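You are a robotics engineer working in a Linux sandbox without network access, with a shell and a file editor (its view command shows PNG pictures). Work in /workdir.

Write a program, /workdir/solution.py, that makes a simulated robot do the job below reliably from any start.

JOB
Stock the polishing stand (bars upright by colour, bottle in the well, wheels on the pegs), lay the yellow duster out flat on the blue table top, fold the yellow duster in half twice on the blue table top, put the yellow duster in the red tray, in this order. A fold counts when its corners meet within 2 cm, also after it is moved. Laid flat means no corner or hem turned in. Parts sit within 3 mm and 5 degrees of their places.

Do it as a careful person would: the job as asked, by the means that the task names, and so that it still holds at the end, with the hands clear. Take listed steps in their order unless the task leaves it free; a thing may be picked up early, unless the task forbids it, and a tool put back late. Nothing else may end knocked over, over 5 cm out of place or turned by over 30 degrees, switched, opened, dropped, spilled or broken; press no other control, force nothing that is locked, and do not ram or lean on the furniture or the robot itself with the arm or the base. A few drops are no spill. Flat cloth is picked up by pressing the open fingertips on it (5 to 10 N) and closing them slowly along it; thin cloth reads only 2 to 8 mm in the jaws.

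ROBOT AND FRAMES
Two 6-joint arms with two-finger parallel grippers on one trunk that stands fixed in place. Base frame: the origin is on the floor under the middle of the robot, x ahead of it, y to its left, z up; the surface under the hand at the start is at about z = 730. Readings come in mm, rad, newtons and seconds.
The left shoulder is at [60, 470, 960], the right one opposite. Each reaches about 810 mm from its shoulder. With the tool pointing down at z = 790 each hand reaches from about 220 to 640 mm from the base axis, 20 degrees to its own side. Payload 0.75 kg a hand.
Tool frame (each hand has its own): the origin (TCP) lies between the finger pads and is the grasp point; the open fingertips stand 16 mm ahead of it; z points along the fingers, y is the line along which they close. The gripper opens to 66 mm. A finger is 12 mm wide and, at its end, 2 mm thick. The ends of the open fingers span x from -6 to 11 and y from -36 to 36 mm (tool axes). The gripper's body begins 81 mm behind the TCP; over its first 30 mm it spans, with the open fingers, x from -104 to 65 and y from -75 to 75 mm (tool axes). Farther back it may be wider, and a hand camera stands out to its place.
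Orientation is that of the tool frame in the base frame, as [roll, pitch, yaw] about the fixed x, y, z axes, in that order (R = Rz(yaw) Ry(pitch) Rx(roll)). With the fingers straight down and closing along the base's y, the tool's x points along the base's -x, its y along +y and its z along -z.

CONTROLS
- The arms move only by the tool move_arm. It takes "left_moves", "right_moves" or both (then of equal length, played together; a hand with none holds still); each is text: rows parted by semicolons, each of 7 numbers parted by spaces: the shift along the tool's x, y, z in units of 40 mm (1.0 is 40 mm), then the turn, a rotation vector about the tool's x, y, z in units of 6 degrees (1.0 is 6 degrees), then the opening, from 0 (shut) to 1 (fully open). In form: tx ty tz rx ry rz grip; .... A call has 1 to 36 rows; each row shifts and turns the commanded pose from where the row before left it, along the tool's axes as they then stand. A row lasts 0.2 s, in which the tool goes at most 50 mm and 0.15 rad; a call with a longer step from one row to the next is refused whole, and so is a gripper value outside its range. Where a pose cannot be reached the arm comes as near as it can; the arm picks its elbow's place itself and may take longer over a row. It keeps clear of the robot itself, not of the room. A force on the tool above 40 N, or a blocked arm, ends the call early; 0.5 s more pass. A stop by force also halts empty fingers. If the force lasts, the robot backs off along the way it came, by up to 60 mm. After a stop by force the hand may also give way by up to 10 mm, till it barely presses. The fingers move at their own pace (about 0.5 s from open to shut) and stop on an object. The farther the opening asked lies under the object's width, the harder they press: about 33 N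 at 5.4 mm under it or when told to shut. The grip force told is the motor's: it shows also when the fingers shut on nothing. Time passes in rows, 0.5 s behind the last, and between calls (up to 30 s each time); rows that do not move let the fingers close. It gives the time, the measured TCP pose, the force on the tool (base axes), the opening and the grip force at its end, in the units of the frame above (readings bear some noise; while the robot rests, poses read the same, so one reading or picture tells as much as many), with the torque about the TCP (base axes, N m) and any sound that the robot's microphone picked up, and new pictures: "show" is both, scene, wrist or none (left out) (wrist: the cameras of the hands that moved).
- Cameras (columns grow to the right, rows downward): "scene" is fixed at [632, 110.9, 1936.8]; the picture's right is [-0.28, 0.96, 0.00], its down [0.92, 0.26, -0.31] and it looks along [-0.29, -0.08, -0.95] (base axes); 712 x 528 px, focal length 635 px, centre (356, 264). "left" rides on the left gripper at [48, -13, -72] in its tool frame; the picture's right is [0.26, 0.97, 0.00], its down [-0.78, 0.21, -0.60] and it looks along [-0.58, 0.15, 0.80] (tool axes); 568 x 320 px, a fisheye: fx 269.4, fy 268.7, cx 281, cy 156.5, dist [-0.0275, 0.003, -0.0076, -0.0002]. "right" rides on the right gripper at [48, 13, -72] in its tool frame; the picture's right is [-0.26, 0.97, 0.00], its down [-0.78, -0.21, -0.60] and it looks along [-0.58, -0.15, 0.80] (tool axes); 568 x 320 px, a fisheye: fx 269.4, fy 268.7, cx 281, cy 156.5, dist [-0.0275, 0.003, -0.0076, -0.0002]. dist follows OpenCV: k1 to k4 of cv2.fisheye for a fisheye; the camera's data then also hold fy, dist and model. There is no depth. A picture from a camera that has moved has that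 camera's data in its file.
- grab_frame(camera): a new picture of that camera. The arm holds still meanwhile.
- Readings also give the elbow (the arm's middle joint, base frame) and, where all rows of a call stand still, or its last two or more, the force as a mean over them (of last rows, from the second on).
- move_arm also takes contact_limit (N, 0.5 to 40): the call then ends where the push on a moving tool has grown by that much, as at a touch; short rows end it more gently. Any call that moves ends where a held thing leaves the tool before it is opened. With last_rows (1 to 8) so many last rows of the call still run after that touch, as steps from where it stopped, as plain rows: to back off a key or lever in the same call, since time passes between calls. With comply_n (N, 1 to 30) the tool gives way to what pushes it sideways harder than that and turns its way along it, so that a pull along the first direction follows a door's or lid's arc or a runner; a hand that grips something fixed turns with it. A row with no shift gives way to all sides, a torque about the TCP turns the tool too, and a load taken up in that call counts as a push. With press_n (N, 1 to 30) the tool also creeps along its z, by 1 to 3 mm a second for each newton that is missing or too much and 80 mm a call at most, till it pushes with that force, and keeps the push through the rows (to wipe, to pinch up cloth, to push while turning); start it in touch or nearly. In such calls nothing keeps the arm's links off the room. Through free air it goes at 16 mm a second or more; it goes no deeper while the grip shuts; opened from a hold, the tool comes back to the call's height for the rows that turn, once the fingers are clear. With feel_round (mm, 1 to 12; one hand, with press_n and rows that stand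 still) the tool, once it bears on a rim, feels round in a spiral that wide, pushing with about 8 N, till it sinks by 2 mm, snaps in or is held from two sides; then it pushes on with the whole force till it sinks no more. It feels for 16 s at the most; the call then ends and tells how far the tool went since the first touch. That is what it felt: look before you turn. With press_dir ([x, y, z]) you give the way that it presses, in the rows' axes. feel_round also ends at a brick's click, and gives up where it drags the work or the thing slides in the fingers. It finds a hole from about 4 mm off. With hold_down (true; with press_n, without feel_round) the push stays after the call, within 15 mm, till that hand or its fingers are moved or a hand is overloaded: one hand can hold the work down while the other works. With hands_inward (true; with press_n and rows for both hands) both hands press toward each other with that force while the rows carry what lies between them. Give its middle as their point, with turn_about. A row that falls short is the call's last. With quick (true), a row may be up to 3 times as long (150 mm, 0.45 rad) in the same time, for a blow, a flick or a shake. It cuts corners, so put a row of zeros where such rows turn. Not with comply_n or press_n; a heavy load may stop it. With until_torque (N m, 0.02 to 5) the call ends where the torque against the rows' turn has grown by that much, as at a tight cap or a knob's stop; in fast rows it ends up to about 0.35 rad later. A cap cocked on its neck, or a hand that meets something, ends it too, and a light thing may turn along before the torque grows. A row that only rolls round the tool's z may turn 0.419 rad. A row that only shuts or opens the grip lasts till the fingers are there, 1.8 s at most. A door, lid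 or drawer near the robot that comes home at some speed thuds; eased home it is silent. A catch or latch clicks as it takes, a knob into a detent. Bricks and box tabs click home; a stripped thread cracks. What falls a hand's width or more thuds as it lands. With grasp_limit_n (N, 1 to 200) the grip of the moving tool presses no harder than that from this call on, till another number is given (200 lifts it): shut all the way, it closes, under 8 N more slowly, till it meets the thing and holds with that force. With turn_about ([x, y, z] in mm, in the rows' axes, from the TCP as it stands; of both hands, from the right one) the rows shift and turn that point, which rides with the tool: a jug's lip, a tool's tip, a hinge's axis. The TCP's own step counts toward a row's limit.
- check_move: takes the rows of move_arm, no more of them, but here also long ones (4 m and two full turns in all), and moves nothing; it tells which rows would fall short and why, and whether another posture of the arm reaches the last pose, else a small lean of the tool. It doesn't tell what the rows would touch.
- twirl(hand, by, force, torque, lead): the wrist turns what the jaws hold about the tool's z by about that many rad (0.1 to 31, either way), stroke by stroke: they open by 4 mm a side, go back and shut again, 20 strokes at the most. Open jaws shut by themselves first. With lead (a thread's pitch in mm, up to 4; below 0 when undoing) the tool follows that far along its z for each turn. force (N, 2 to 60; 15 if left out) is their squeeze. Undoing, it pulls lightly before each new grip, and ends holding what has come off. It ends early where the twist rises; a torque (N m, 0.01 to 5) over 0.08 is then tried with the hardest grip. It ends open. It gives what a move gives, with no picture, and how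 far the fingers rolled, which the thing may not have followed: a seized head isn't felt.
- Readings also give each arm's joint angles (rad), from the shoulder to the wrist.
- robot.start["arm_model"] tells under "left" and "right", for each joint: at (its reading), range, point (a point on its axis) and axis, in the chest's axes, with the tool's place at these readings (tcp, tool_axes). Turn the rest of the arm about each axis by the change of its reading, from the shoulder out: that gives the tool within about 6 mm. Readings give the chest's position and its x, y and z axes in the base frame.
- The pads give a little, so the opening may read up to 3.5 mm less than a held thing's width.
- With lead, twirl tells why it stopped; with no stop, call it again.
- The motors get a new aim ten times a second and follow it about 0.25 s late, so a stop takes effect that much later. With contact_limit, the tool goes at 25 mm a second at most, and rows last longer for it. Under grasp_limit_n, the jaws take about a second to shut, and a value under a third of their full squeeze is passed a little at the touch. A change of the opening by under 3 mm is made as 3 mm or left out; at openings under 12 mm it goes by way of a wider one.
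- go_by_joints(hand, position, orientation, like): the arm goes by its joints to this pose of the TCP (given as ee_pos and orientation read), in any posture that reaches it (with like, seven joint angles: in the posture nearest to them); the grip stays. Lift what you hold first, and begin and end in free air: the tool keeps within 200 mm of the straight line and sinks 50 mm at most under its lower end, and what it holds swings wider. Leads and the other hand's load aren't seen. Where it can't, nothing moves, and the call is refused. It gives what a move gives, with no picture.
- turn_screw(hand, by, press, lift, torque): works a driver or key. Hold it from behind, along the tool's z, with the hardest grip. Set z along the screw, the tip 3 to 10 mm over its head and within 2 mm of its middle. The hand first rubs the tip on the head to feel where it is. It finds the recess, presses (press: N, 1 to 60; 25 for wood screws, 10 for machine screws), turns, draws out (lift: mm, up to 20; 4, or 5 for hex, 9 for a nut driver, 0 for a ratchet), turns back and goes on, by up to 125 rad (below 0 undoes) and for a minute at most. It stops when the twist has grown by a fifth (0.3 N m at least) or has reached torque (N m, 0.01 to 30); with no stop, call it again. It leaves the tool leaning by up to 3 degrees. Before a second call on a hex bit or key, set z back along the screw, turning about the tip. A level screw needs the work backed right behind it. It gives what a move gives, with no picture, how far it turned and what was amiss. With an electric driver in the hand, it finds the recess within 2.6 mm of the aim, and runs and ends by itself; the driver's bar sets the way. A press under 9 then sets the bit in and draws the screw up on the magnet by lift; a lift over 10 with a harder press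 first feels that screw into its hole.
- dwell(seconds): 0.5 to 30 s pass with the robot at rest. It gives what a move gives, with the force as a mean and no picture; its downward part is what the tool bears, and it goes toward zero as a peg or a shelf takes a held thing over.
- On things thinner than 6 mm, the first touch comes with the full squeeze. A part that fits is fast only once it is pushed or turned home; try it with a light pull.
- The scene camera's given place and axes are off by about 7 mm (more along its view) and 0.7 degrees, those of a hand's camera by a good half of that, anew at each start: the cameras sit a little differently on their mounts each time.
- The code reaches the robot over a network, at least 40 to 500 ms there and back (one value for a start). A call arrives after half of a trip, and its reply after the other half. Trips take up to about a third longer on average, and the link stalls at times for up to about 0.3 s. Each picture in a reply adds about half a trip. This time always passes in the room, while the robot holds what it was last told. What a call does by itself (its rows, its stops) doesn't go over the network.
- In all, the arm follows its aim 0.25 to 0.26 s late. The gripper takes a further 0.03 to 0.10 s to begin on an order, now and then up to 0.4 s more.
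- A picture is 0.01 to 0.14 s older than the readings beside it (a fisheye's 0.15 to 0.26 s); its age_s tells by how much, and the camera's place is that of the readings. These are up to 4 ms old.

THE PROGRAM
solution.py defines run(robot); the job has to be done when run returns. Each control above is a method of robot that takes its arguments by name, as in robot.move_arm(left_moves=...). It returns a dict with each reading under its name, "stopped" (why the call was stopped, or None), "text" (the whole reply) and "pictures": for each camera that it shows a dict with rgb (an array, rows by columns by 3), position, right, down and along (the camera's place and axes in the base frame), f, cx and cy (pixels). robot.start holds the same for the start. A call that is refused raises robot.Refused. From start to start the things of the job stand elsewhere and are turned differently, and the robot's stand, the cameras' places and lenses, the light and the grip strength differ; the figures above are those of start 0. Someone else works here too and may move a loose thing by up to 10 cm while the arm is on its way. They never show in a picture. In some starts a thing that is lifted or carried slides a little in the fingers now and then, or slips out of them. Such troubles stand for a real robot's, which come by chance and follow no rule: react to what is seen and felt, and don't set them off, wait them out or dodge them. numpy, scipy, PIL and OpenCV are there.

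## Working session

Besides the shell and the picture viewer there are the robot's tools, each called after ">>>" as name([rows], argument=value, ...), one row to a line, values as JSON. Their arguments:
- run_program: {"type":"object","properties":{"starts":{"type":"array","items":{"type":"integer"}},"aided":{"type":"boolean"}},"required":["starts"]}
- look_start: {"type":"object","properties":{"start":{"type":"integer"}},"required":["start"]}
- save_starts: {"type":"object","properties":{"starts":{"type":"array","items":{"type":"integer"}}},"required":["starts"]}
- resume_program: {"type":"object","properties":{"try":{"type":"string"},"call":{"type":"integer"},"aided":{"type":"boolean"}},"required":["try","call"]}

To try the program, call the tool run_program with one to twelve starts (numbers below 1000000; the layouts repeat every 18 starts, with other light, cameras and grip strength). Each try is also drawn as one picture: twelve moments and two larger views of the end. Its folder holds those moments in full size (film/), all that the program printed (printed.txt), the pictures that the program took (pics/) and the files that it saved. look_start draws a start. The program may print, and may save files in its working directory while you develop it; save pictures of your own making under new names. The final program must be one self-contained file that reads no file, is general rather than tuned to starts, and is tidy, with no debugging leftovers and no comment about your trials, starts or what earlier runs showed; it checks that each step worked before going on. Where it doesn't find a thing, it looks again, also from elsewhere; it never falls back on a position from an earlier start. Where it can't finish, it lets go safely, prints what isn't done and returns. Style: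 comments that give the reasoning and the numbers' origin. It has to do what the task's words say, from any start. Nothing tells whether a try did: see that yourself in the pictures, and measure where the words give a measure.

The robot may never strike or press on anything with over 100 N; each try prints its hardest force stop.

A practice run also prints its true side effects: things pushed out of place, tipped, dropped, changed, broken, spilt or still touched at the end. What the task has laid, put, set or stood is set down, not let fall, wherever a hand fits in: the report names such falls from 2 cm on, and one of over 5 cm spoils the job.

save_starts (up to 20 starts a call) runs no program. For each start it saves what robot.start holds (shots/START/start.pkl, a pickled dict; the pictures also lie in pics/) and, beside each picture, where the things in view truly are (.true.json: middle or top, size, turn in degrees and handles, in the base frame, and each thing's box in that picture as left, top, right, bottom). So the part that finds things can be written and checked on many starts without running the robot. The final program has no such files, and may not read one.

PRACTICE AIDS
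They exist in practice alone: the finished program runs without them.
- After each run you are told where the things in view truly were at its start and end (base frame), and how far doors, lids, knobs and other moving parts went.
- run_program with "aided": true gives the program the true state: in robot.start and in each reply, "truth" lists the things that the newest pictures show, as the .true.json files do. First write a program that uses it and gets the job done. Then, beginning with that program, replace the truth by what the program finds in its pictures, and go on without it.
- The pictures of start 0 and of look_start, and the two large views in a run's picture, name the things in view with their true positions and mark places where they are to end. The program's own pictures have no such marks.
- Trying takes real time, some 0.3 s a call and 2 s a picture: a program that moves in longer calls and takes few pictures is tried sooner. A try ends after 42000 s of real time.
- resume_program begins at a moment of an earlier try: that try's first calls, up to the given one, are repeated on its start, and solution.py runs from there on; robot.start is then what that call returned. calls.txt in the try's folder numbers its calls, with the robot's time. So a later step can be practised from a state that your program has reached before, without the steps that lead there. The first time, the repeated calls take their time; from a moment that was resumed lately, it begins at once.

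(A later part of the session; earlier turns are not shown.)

View /workdir/v/a.png

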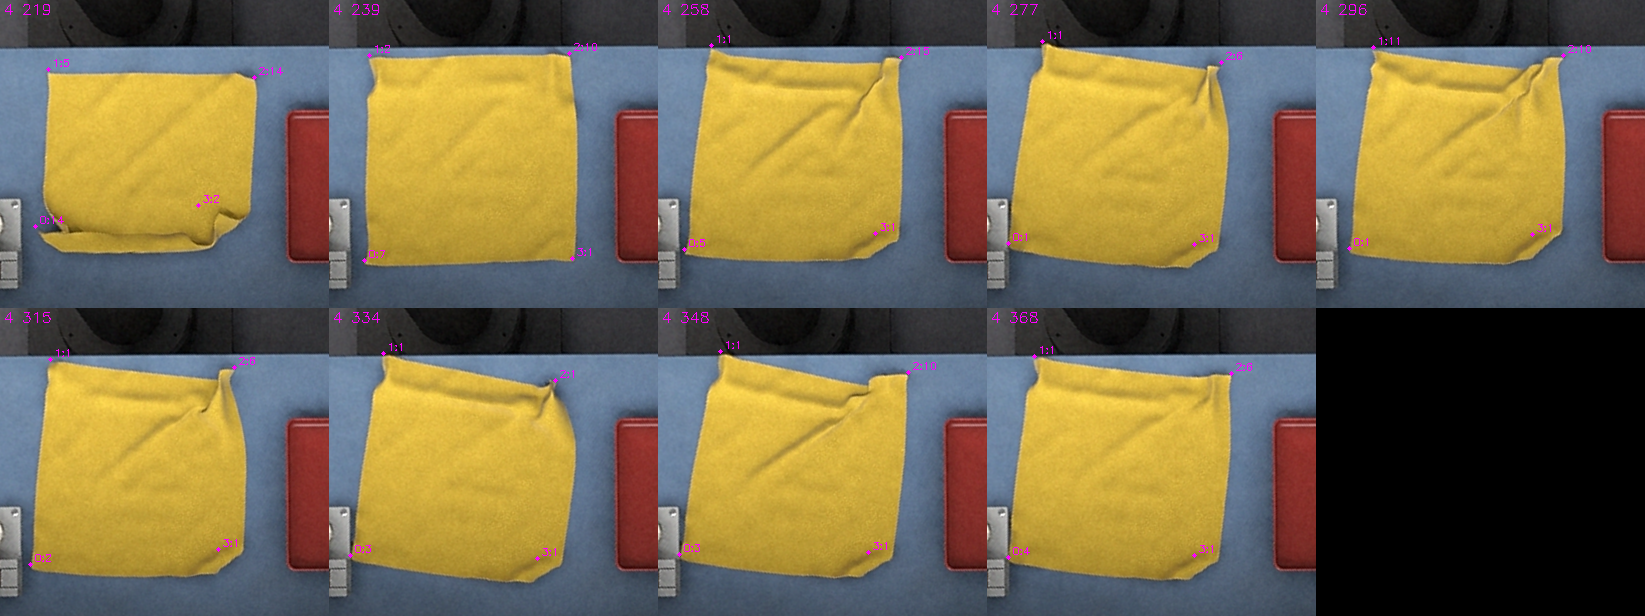

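```bash
cd /workdir && wc -l src/*.py dev/*.py
```

```text
   102 src/00_head.py
   218 src/10_arm.py
   220 src/20_vision.py
   301 src/30_world.py
   216 src/40_parts.py
    78 src/45_room.py
   320 src/50_stock.py
   131 src/55_cloth.py
   152 src/60_hands.py
   230 src/70_duster.py
    55 src/80_fold.py
    32 dev/ba0.py
    28 dev/cam0.py
    68 dev/debug.py
    40 dev/emod.py
    33 dev/exp.py
    24 dev/fing.py
    24 dev/kin0.py
    10 dev/lg.py
  2043 dev/lib.py
    38 dev/main_c1.py
    18 dev/main_c2.py
    17 dev/main_cal.py
    40 dev/main_d1.py
    14 dev/main_d2.py
    27 dev/main_d3.py
    10 dev/main_d4.py
    21 dev/main_e1.py
    29 dev/main_e2.py
    18 dev/main_e3.py
    18 dev/main_e4.py
    13 dev/main_f1.py
    16 dev/main_fr.py
    14 dev/main_h.py
    17 dev/main_p1.py
    16 dev/main_p2.py
    16 dev/main_s1.py
    33 dev/main_w1.py
    17 dev/off.py
    18 dev/raw.py
    14 dev/rect.py
    20 dev/rect2.py
    30 dev/replay.py
    87 dev/sfit.py
    30 dev/sv.py
    13 dev/t1.py
    13 dev/t10.py
    28 dev/t11.py
    10 dev/t12.py
    12 dev/t13.py
     9 dev/t14.py
     6 dev/t15.py
    22 dev/t16.py
    23 dev/t2.py
     9 dev/t3.py
     8 dev/t4.py
    26 dev/t5.py
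     8 dev/t6.py
    15 dev/t7.py
    20 dev/t8.py
    11 dev/t9.py
    15 dev/tri.py
  5164 total
```

```bash
cd /workdir && cat src/00_head.py src/10_arm.py
```

```text
"""Stock the polishing stand, spread the duster, fold it twice and put it in the tray.

Lengths are mm, angles rad, poses in the base frame unless a name says otherwise.
"""
import itertools

import cv2
import numpy as np
from scipy.ndimage import gaussian_filter1d, map_coordinates
from scipy.optimize import least_squares
from scipy.spatial.transform import Rotation

TABLE_Z = 730.0
TABLE_HALF = np.array([240.0, 500.0])
PLATFORM_X, PLATFORM_Z = 182.0, 836.0   # front edge and top of the slab that carries the arms
TIP = 16.0                              # the fingertips stand this far ahead of the TCP
FULL_OPEN = 66.0
UP = np.array([0.0, 0.0, 1.0])
DOWN = np.diag([-1.0, 1.0, -1.0])       # fingers down, closing along y, hand camera on the robot's side
DEG = np.pi / 180


class Failed(Exception):
    """A step could not be done."""


def rot_z(angle):
    c, s = np.cos(angle), np.sin(angle)
    return np.array([[c, -s, 0.0], [s, c, 0.0], [0.0, 0.0, 1.0]])


def rot_y(angle):
    c, s = np.cos(angle), np.sin(angle)
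    return np.array([[c, 0.0, s], [0.0, 1.0, 0.0], [-s, 0.0, c]])


def rot(vector):
    return cv2.Rodrigues(np.asarray(vector, float))[0]


def rotvec(matrix):
    return Rotation.from_matrix(matrix).as_rotvec()


def wrap(angle, period=2 * np.pi):
    return (angle + period / 2) % period - period / 2


def unit(vector):
    return vector / (np.linalg.norm(vector, axis=-1, keepdims=True) + 1e-12)


def norm(vector):
    return np.linalg.norm(vector, axis=-1)


def at(xy, height):
    """The point that lies `height` over the table at xy."""
    return np.array([xy[0], xy[1], TABLE_Z + height])


def hand_turn(yaw, lean=0.0):
    """Tool axes with the jaws level: `lean` swings the fingers from straight down toward heading `yaw`."""
    return rot_z(yaw) @ rot_y(-lean) @ DOWN


class Pose:
    """A rigid placement; `a * b` chains two, `a(points)` carries points into the outer frame."""

    def __init__(self, p=(0.0, 0.0, 0.0), R=np.eye(3)):
        self.p, self.R = np.array(p, float), np.array(R, float)

    def __mul__(self, other):
        return Pose(self(other.p), self.R @ other.R)

    def __call__(self, points):
        return np.asarray(points, float) @ self.R.T + self.p

    def inv(self):
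        return Pose(-self.R.T @ self.p, self.R.T)

    def moved(self, shift, turn=(0.0, 0.0, 0.0)):
        """Shifted, and turned about its own origin, along the outer axes."""
        return Pose(self.p + shift, rot(turn) @ self.R)

    def raised(self, height):
        return Pose(self.p + height * UP, self.R)

    def backed(self, distance):
        """Drawn back along its own z."""
        return Pose(self.p - distance * self.R[:, 2], self.R)

    def toward(self, other, part):
        return self.moved(part * (other.p - self.p), part * rotvec(other.R @ self.R.T))

    @property
    def yaw(self):
        return np.arctan2(self.R[1, 0], self.R[0, 0])


def on_table(x, y, yaw=0.0):
    return Pose((x, y, TABLE_Z), rot_z(yaw))
# ---------------------------------------------------------------- arms

ROW_MM, ROW_RAD = 48.0, 0.145           # just under what a row may do


class Arm:
    """One arm. Its joint angles are taken in the right arm's sense and always with the elbow up."""

    def __init__(self, name, start):
        self.name = name
        model = start["arm_model"][name]
        points, chest = np.array(model["point"]), np.array([0.0, 0.0, start["chest position"][2]])
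        upper = points[3] - points[1]
        self.shoulder = points[1] + chest
        self.upper, self.fore = norm(upper), norm(points[5] - points[3])
        self.hand = norm(np.array(model["tcp"]) - points[5])
        self.crook = np.arctan2(norm(upper[:2]), upper[2]) - model["at"][1]
        ranges = np.delete(np.array(model["range"]), 2, axis=0)
        # Stay off the joints' ends, off the stretched elbow and off the straight wrist.
        self.low = np.maximum(ranges[:, 0] + 0.08, [-9, -9, self.crook + 0.27, -2.0, 0.2, -9])
        self.high = np.minimum(ranges[:, 1] - 0.06, [9, 9, 2.75, 2.0, 9, 9])
        self.offset = np.zeros(6)       # true joint angles less their readings, found by calibration
        self.side = np.zeros(6)         # the way each joint last moved, -1 to 1
        self.slack = np.zeros(3)        # how far the aim lies inside what the hand presses on
        self.aim_R = DOWN.copy()        # rows are given in the commanded axes; they start straight down
        self.opening = FULL_OPEN
        self.read(start)

    def read(self, reply):
        turn = Rotation.from_euler("xyz", reply[self.name + "_orientation"]).as_matrix()
        self.read_pose = Pose(reply[self.name + "_ee_pos"], turn)
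        self.read_q = self.solve(self.read_pose)
        self.width = reply[self.name + "_width"]
        self.force = np.array(reply[self.name + "_contact_force"])

    @property
    def q(self):
        return self.read_q + self.offset

    @property
    def pose(self):
        return self.forward(self.q)

    def joints_at(self, q):
        """Elbow and wrist."""
        heading = rot_z(q[0])
        elbow = self.shoulder + heading @ rot_y(q[1] + self.crook)[:, 2] * self.upper
        return elbow, elbow + heading @ rot_y(q[1] + q[2])[:, 2] * self.fore

    def forward(self, q):
        R = rot_z(q[0]) @ rot_y(q[1] + q[2]) @ rot_z(q[3]) @ rot_y(q[4]) @ rot_z(q[5])
        return Pose(self.joints_at(q)[1] + self.hand * R[:, 2], R)

    def solve(self, pose):
        """Joint angles for a tool pose; beyond its reach the arm comes out stretched."""
        w = pose.p - self.hand * pose.R[:, 2] - self.shoulder
        cos_bend = (w @ w - self.upper ** 2 - self.fore ** 2) / (2 * self.upper * self.fore)
        bend = np.arccos(np.clip(cos_bend, -1, 1))
        slope = np.arctan2(np.hypot(w[0], w[1]), w[2])
        slope -= np.arctan2(self.fore * np.sin(bend), self.upper + self.fore * np.cos(bend))
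        heading = np.arctan2(w[1], w[0])
        M = (rot_z(heading) @ rot_y(slope + bend)).T @ pose.R
        return np.array([heading, slope - self.crook, bend + self.crook, np.arctan2(M[1, 2], M[0, 2]),
                         np.arccos(np.clip(M[2, 2], -1, 1)), np.arctan2(M[2, 1], -M[2, 0])])

    def room(self, pose):
        """How far the joint nearest to its limit stays off it; below zero the pose is out of reach."""
        q = self.solve(pose)
        return min((q - self.low).min(), (self.high - q).min())

    def play(self, q):
        """How far friction leaves each joint behind its aim: half the gap between the step responses
        in the two directions. It grows with the load, so at the shoulder with the wrist's reach."""
        reach = norm((self.joints_at(q)[1] - self.shoulder)[:2])
        return np.array([2.2, 2.5 + 0.028 * reach, 4.0, 2.0, 2.0, 1.0]) * 1e-3

    def aims(self, path):
        """Poses to command so that the true hand runs through `path`, friction allowed for."""
        last, side = self.q, self.side.copy()
        poses, sides = [self.forward(self.read_q + self.play(last) * side).moved(self.slack)], [side]
        for pose in path:
            q = np.clip(self.solve(pose), self.low - 0.05, self.high + 0.05)
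            side = np.clip(side + (q - last) / 1e-3, -1, 1)     # a step of 2 mrad counts as a reversal
            poses.append(self.forward(q - self.offset + self.play(q) * side))
            sides.append(side)
            last = q
        return poses, sides

    def swing(self, goal, here=None, speed=34.0):
        """A path through free air: the TCP on a straight line, the wrist unwinding as its joints must."""
        here = here or self.pose
        q0, q1 = self.solve(here), self.solve(goal)

        def along(part):
            by_joints = self.forward(q0 + part * (q1 - q0))
            return Pose(here.p + part * (goal.p - here.p), by_joints.R)

        steps = [along(part) for part in np.linspace(0, 1, 9)]
        if min(self.room(pose) for pose in steps[1:-1]) < min(0.0, self.room(here)):
            def along(part):
                return self.forward(q0 + part * (q1 - q0))
            steps = [along(part) for part in np.linspace(0, 1, 9)]
        return [along(part) for part in eased(rows_needed(steps, speed))]


def rows_needed(poses, speed):
    pairs = list(zip(poses, poses[1:]))
    return max(sum(norm(b.p - a.p) for a, b in pairs) / speed,
               sum(norm(rotvec(b.R @ a.R.T)) for a, b in pairs) / 0.11)


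def eased(rows):
    """Fractions of a way that takes `rows` rows at full speed, with a soft start and stop."""
    count = int(np.ceil(rows + (1.5 if rows > 1 else 0.5)))
    index = np.arange(count) + 0.5
    pace = np.minimum(1.0, np.minimum(index, count - index) / 1.5)
    return np.cumsum(pace) / pace.sum()


def line(start, goal, speed=30.0):
    """A straight path, `speed` mm a row at the most."""
    return [start.toward(goal, part) for part in eased(rows_needed([start, goal], speed))]


def through(poses, speed=30.0):
    return [pose for a, b in zip(poses, poses[1:]) for pose in line(a, b, speed)]


class Mover:
    """Plays paths of true tool poses on the robot."""

    def __init__(self, robot):
        self.robot = robot
        self.left, self.right = Arm("left", robot.start), Arm("right", robot.start)
        self.arms = (self.left, self.right)

    def other(self, arm):
        return self.left if arm is self.right else self.right

    def play(self, paths, openings=None, pressing=False, **options):
        """Run {arm: poses}. `openings` gives an arm one width, or one for each pose.

        With `pressing` the path ends against something. Returns why the robot stopped, or None.
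        """
        count = max(len(path) for path in paths.values())
        tracks = {}
        for arm, path in paths.items():
            widths = list(np.atleast_1d((openings or {}).get(arm, arm.opening)))
            widths += widths[-1:] * (count - len(widths))
            tracks[arm] = (*arm.aims(list(path) + [path[-1]] * (count - len(path))), widths)
        rows = {arm: [] for arm in paths}
        for i in range(count):
            pieces = max(max(norm(aims[i + 1].p - aims[i].p) / ROW_MM,
                             norm(rotvec(aims[i + 1].R @ aims[i].R.T)) / ROW_RAD)
                         for aims, _, _ in tracks.values())
            pieces = int(pieces) + 1
            for arm, (aims, sides, widths) in tracks.items():
                step = ((aims[i + 1].p - aims[i].p) / pieces, rotvec(aims[i + 1].R @ aims[i].R.T) / pieces)
                rows[arm] += [(*step, widths[i], sides[i + 1])] * pieces
        stopped = None
        for first in range(0, len(next(iter(rows.values()))), 36):
            stopped = self.send({arm: rows[arm][first:first + 36] for arm in paths}, options)
            if stopped:
                break
        for arm, path in paths.items():
            short = path[-1].p[2] - arm.pose.p[2]
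            arm.slack = min(0.0, short) * UP if pressing and not stopped else np.zeros(3)
        return stopped

    def send(self, rows, options):
        texts, turns = {}, {}
        for arm, steps in rows.items():
            R, lines, turns[arm] = arm.aim_R, [], []
            for shift, turn, width, _ in steps:
                numbers = [*(R.T @ shift / 40), *(R.T @ turn / (6 * DEG)), np.clip(width / FULL_OPEN, 0, 1)]
                lines.append(" ".join("%.5f" % number for number in numbers))
                R = rot(turn) @ R
                turns[arm].append(R)
            texts[arm.name + "_moves"] = ";".join(lines)
        reply = self.robot.move_arm(**texts, **options)
        for arm in self.arms:
            arm.read(reply)
        for arm, steps in rows.items():
            done = -1
            if reply["stopped"]:
                words = reply["stopped"].replace(":", " ").replace(",", " ").split()
                numbers = [int(b) for a, b in zip(words, words[1:]) if a == "row" and b.isdigit()]
                done = min(numbers[0], len(steps)) - 1 if numbers else -1
            arm.aim_R, arm.opening, arm.side = turns[arm][done], steps[done][2], steps[done][3]
            if norm(rotvec(arm.aim_R @ arm.read_pose.R.T)) > 5 * DEG:
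                arm.aim_R = arm.read_pose.R     # the robot has taken its aim back to where it stands
        return reply["stopped"]

    def go(self, arm, *goals, speed=30.0, opening=None, **options):
        """Straight lines through the goals."""
        openings = None if opening is None else {arm: opening}
        return self.play({arm: through([arm.pose, *goals], speed)}, openings, **options)

    def hold_still(self, openings, rows=1, **options):
        """Rows without motion, in which the fingers go to {arm: width, or one width for each row}."""
        steps = {arm: [(np.zeros(3), np.zeros(3), width, arm.side) for width in np.resize(widths, rows)]
                 for arm, widths in openings.items()}
        return self.send(steps, options)

    def press(self, arm, force, way):
        """Creep straight down, by about `way` mm, till the hand pushes with `force`."""
        rows = min(36, int(max(0.0, way) / 3.2) + 4)        # through the air it creeps 16 mm a second
        self.play({arm: [arm.pose.raised(-1.5)] * rows}, pressing=True,
                  press_n=force, press_dir=list(arm.aim_R.T @ -UP))

    def settle(self, goals, within=1.2, tries=3):
        """Correct what friction has left between the hands and their goals."""
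        for _ in range(tries):
            off = {arm: [goal] for arm, goal in goals.items()
                   if norm((arm.pose.p - goal.p) * [1, 1, 0.5]) > within}
            if not off:
                return
            self.play(off)
```

```bash
cd /workdir && cat src/55_cloth.py src/60_hands.py
```

```text
# ---------------------------------------------------------------- seeing the duster

SIDE = 292.0                            # of the square duster, measured in pictures of it lying flat
STEP = 2.0


def cross(a, b):
    return a[..., 0] * b[..., 1] - a[..., 1] * b[..., 0]


class Corner:
    """A point of the outline with the directions of the two borders that leave it."""

    def __init__(self, point, legs, bow):
        self.point, self.legs, self.bow = point, legs, bow
        self.inward = unit(legs[0] + legs[1])
        self.angle = np.arccos(np.clip(legs[0] @ legs[1], -1, 1))
        # How unlike the duster's own corner it is, whose hems run straight and at a right angle: 1 to 2 for those.
        self.doubt = abs(self.angle - np.pi / 2) / (10 * DEG) + bow / 2

    def inside(self, depth):
        return self.point + depth * self.inward


class Cloth:
    """The duster's outline on the table, counterclockwise, with a point every STEP mm."""

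    def __init__(self, view, blob, height):
        self.view = view
        contours = cv2.findContours(blob.astype(np.uint8), cv2.RETR_EXTERNAL, cv2.CHAIN_APPROX_NONE)[0]
        pixels = gaussian_filter1d(max(contours, key=len)[:, 0].astype(float), 1.0, axis=0, mode="wrap")
        pixels = self.on_edge(pixels)
        points = view.lift(pixels, height)[:, :2]
        if cross(points, np.roll(points, -1, 0)).sum() < 0:
            points = points[::-1]
        along = np.r_[0, np.cumsum(norm(points - np.roll(points, -1, 0)))]
        self.outline = np.array([np.interp(np.arange(0, along[-1], STEP), along[:-1], axis) for axis in points.T]).T
        self.area = cross(points, np.roll(points, -1, 0)).sum() / 2
        self.middle = view.lift(mask_pixels(blob).mean(0), height)[:2]
        pixels = view.project(np.c_[self.outline, np.full(len(self.outline), TABLE_Z + height)])
        columns, rows = np.rint(pixels).astype(int).T
        self.free = view.shows(pixels) & grown(view.clear, -3)[rows.clip(0, blob.shape[0] - 1),
                                                               columns.clip(0, blob.shape[1] - 1)]

    def on_edge(self, pixels):
        """Move border pixels to where the colour is half way from yellow to its surroundings."""
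        along = unit(np.roll(pixels, -2, 0) - np.roll(pixels, 2, 0))
        normals, offsets = np.c_[-along[:, 1], along[:, 0]], np.arange(-3, 3.1, 0.5)
        yellow = self.view.colours(pixels[:, None] + offsets[:, None] * normals[:, None]) @ (1.0, 0.3, -1.0)
        change = np.diff(yellow, axis=1) ** 2
        shift = change @ (offsets[1:] - 0.25) / (change.sum(1) + 1e-6)
        return pixels + gaussian_filter1d(shift, 1.0, mode="wrap")[:, None] * normals

    def corners(self):
        """The outline's convex bends, sharpest first."""
        points, span = self.outline, int(30 / STEP)
        back, ahead = unit(np.roll(points, span, 0) - points), unit(np.roll(points, -span, 0) - points)
        angles = np.arctan2(cross(ahead, back), np.sum(ahead * back, 1)) % (2 * np.pi)
        found = []
        for k in np.argsort(angles):
            around = np.arange(k - span, k + span + 1) % len(points)
            if angles[k] > 140 * DEG or angles[around].min() < angles[k] or not self.free[around[5:-5]].all():
                continue
            lines, bow = [], 0.0
            for side in (1, -1):
                leg = (k + side * np.arange(int(8 / STEP), int(60 / STEP))) % len(points)
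                leg = points[leg[self.free[leg]]] if self.free[leg].sum() > 8 else points[leg]
                axes = np.linalg.svd(leg - leg.mean(0))[2]
                lines.append((leg.mean(0), axes[0] * np.sign(axes[0] @ (leg.mean(0) - points[k]))))
                bow = max(bow, np.abs((leg - leg.mean(0)) @ axes[1]).max())
            (a, u), (b, v) = lines
            meet = a + u * cross(b - a, v) / (cross(u, v) + 1e-9)
            blunt = norm(meet - points[k])
            found.append(Corner(meet if blunt < 8 else points[k], (u, v), max(bow, blunt / 3)))
        return found

    def rectangle(self):
        """Corners of the rectangle along whose sides most of the outline runs, counterclockwise."""
        points = self.outline[self.free]
        (x, y), size, angle = cv2.minAreaRect(points.astype(np.float32))

        def misses(v):
            local = np.abs((points - v[:2]) @ rot_z(v[2])[:2, :2])
            return (local - v[3:]).max(1)

        v = least_squares(misses, [x, y, angle * DEG, size[0] / 2, size[1] / 2], loss="cauchy",
                          f_scale=2.0, x_scale=[1, 1, 0.01, 1, 1]).x
        return v[:2] + (v[3:] * [(1, 1), (-1, 1), (-1, -1), (1, -1)]) @ rot_z(v[2])[:2, :2].T

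    def frame(self):
        """That rectangle's middle, the direction of its sides that point away from the robot, and its depth and width."""
        corners = self.rectangle()
        sides = np.roll(corners, -1, 0) - corners
        k = np.argmax(unit(sides)[:, 0])
        return corners.mean(0), unit(sides[k]), norm(sides[[k, k - 1]])

    def chord(self, point, way, half_width=12.0):
        """The middle and the length of the cloth's extent along `way` through a point."""
        offsets = self.outline - point
        along = offsets[np.abs(cross(offsets, way)) < half_width] @ way
        if not along.min(initial=0) < 0 < along.max(initial=0):
            raise Lost
        back, front = np.median(along[along < 0]), np.median(along[along > 0])
        return point + (back + front) / 2 * way, front - back

    def beside(self, corner, distance, depth):
        """The spot `depth` inside the outline, so far clockwise from a corner."""
        k = np.argmin(norm(self.outline - corner.point)) - int(distance / STEP)
        before, here, after = self.outline[np.arange(k - 6, k + 7, 6) % len(self.outline)]
        return here + depth * left_of(unit(after - before))

    def flat(self):
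        """Whether the whole square shows, with four sharp corners."""
        corners = self.rectangle()
        sharp = [corner.point for corner in self.corners() if corner.doubt < 2.8]
        return (self.area > 0.96 * SIDE ** 2 and np.abs(sides_of(corners) - SIDE).max() < 9 and len(sharp) == 4
                and self.shortfall(corners) < 12)

    def shortfall(self, corners):
        """How far the outline stays from the worst of these corners."""
        return max(norm(self.outline - corner).min() for corner in corners)


def sides_of(corners):
    return norm(corners - np.roll(corners, -1, 0))


def cloth_in(view, height=2.0):
    """The duster as a picture shows it, taken to lie so high over the table; None if it doesn't show."""
    found = blobs(grown(grown(view.painted("yellow"), 2), -2), 300)
    return Cloth(view, found[0], height) if found else None
# ---------------------------------------------------------------- pinching and carrying cloth

PINCH = np.array([TIP_X, 0.0, TIP])     # where the fingertips meet, in the tool frame
SPAN = 36.0                             # the opening with which a pinch begins; from less the cloth slips out
PRESS = 6.0                             # N; with the joints' friction the fingertips then press about 9
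CARRY_LEANS = np.arange(-24, 79, 3) * DEG


class Lost(Exception):
    """A hand did not get the duster, or no longer has it."""


def tips_at(point, heading, lean):
    R = hand_turn(heading, lean)
    return Pose(point - R @ PINCH, R)


def tips(arm):
    return arm.pose(PINCH)


def holding(arm):
    return 0.8 < arm.width < 16         # empty jaws read 0, a pinch of the duster 2 and more


def angle_of(way):
    return np.arctan2(way[1], way[0])


def left_of(way):
    return np.array([-way[1], way[0]])


def bearing(arm, point):
    """The heading from the shoulder to a point: leaning this way lengthens the reach most."""
    return angle_of(point[:2] - arm.shoulder[:2])


def attitude(pose):
    """Heading and lean, as hand_turn takes them."""
    heading = np.arctan2(-pose.R[0, 1], pose.R[1, 1])
    return heading, np.arctan2(pose.R[:, 2] @ rot_z(heading)[:, 0], -pose.R[2, 2])


def reaches(arm, point, heading):
    return any(arm.room(tips_at(point, heading, lean)) > 0.02 for lean in CARRY_LEANS)


class Pincher(Stocker):

    def carried(self, arm, points, heading=None):
        """Poses that take the fingertips through the points. The hand ends turned to `heading`, or else
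        in line with the arm, and it leans as little as its reach and the things around it allow."""
        first, lean = attitude(arm.pose)
        near, far = bearing(arm, tips(arm)), bearing(arm, points[-1])
        yaws = np.linspace(near + wrap(first - near), far + (0.0 if heading is None else wrap(heading - far)),
                           len(points) + 1)[1:]
        columns, body = self.obstacles(), hand_points(8)
        change = np.abs(CARRY_LEANS - CARRY_LEANS[:, None])
        change += 99 * (change > 7 * DEG)
        totals, options, choices = 9 * np.abs(CARRY_LEANS - lean), [], []
        for point, yaw in zip(points, yaws):
            poses = [tips_at(point, yaw, lean) for lean in CARRY_LEANS]
            costs = 0.3 * np.abs(CARRY_LEANS) + [100 * max(0.0, 0.05 - arm.room(pose))
                                                 + 0.3 * max(0.0, 15 - columns.clearance(pose(body))) for pose in poses]
            options.append(poses)
            choices.append((totals + change).argmin(1))
            totals = (totals + change).min(1) + costs
        path, k = [], totals.argmin()
        for poses, choice in zip(options[::-1], choices[::-1]):
            path.insert(0, poses[k])
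            k = choice[k]
        gap, room = min(columns.clearance(pose(body)) for pose in path), min(arm.room(pose) for pose in path)
        if gap < 8 or room < 0: note("CARRY TIGHT", arm.name, gap, room)
        return path

    def carry(self, ways, headings=None, speed=22.0):
        """Take the fingertips along {arm: way points}; the hands pass their way points together."""
        ways = {arm: np.array([tips(arm), *points]) for arm, points in ways.items()}
        lengths = np.r_[0, np.cumsum(np.max([norm(np.diff(way, axis=0)) for way in ways.values()], 0) + 1e-3)]
        marks = lengths[-1] * eased(lengths[-1] / speed)
        if self.play({arm: self.carried(arm, np.array([np.interp(marks, lengths, axis) for axis in way.T]).T,
                                        (headings or {}).get(arm)) for arm, way in ways.items()}):
            raise Lost
        self.check_hold(*ways)

    def check_hold(self, *arms):
        if not all(holding(arm) for arm in arms):
            raise Lost

    def drape(self, ends, way, run, length, headings, last=8.0):
        """Lay down what hangs `length` below the hands, going `run` along `way` to {arm: xy}.

        The lower hem is first swept along the table, so that it trails and can't turn under. Then the
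        hands come down on an arc that keeps the cloth nearly taut, and arrive almost level.
        """
        sweep = run - length + 25
        stations = ((8, length + 12), (sweep, length - 35), (0.38 * sweep + 0.62 * run, length / 2),
                    (run - 18, last + 17), (run, last))
        self.carry({arm: [at(end + (step - run) * way, height) for step, height in stations]
                    for arm, end in ends.items()}, headings, 17)
        cloth_truth(self, "laid")

    def pinch_pose(self, arm, spot, along=None, give=0.0, span=SPAN, least=0.0):
        """The best pose for pinching at a spot, or None. The ridge that the jaws raise is to run within
        `give` of the direction `along`, if there is one; the hand leans by `least` or more."""
        columns, points, point = self.obstacles(), hand_points(span), at(spot, 0)
        ahead, best = bearing(arm, point), (None, -np.inf)
        base = ahead if along is None else angle_of(along)
        for yaw, lean in itertools.product(base + np.arange(0, 360, 10) * DEG, np.arange(-25, 46, 5) * DEG):
            off, miss = abs(wrap(yaw - ahead)), 0.0 if along is None else abs(wrap(yaw - base, np.pi))
            if off > 100 * DEG or miss > give + 1e-6 or (least and lean < least - 1e-6):
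                continue
            poses = [tips_at(point, yaw, lean), hovering(tips_at(point, yaw, lean), 75)]
            if min(arm.room(pose) for pose in poses) < 0.02:
                continue
            gap = min(columns.clearance(pose(points)) for pose in poses)
            merit = min(gap, 20) / 20 - 2 * abs(lean) - miss - 0.25 * off
            if gap > 4 and merit > best[1]:
                best = poses[0], merit
        return best[0]

    def pinch(self, arm, pose, span=SPAN, shift=(0.0, 0.0)):
        """Press the open fingertips on the table at a pose and close them, going by `shift` meanwhile."""
        self.fly(arm, hovering(pose, 75), opening=span)
        self.go(arm, hovering(pose, 18), speed=15)
        self.play({arm: [pose.raised(9)]})
        self.press(arm, PRESS, 8)
        here = arm.pose
        note("pressed", arm.name, tips(arm), here.p - pose.p, arm.force, "lean", attitude(pose)[1] / DEG)
        widths = np.r_[np.linspace(span, 13, int(span / 6) - 1)[1:], 0, 0]       # the jaws take no small steps under 12 mm
        self.play({arm: [here.moved(np.r_[shift, 0] * (1 - width / span)) for width in widths]}, {arm: widths},
                  pressing=True, press_n=PRESS, press_dir=list(arm.aim_R.T @ -UP), grasp_limit_n=200)
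        note("pinched", arm.name, arm.pose.p - pose.p, arm.force, arm.width)
        self.check_hold(arm)

    def let_go(self, *arms):
        self.hold_still({arm: 24.0 for arm in arms}, 2)
        self.play({arm: line(arm.pose, hovering(arm.pose, FLIGHT), 15) for arm in arms})

    def tauten(self):
        """Draw the left hand away from the right till the cloth pulls. Returns how far apart they are."""
        arm = self.left
        for _ in range(3):
            apart = tips(arm) - tips(self.right)
            if self.hold_still({arm: 0}, 10, press_n=4, press_dir=list(arm.aim_R.T @ unit(apart))):
                raise Lost
            note("tauten", norm(apart), norm(tips(arm) - tips(self.right)), arm.force)
            self.check_hold(*self.arms)
            if norm(tips(arm) - tips(self.right)) < norm(apart) + 18:
                break
        return norm(tips(arm) - tips(self.right))
```

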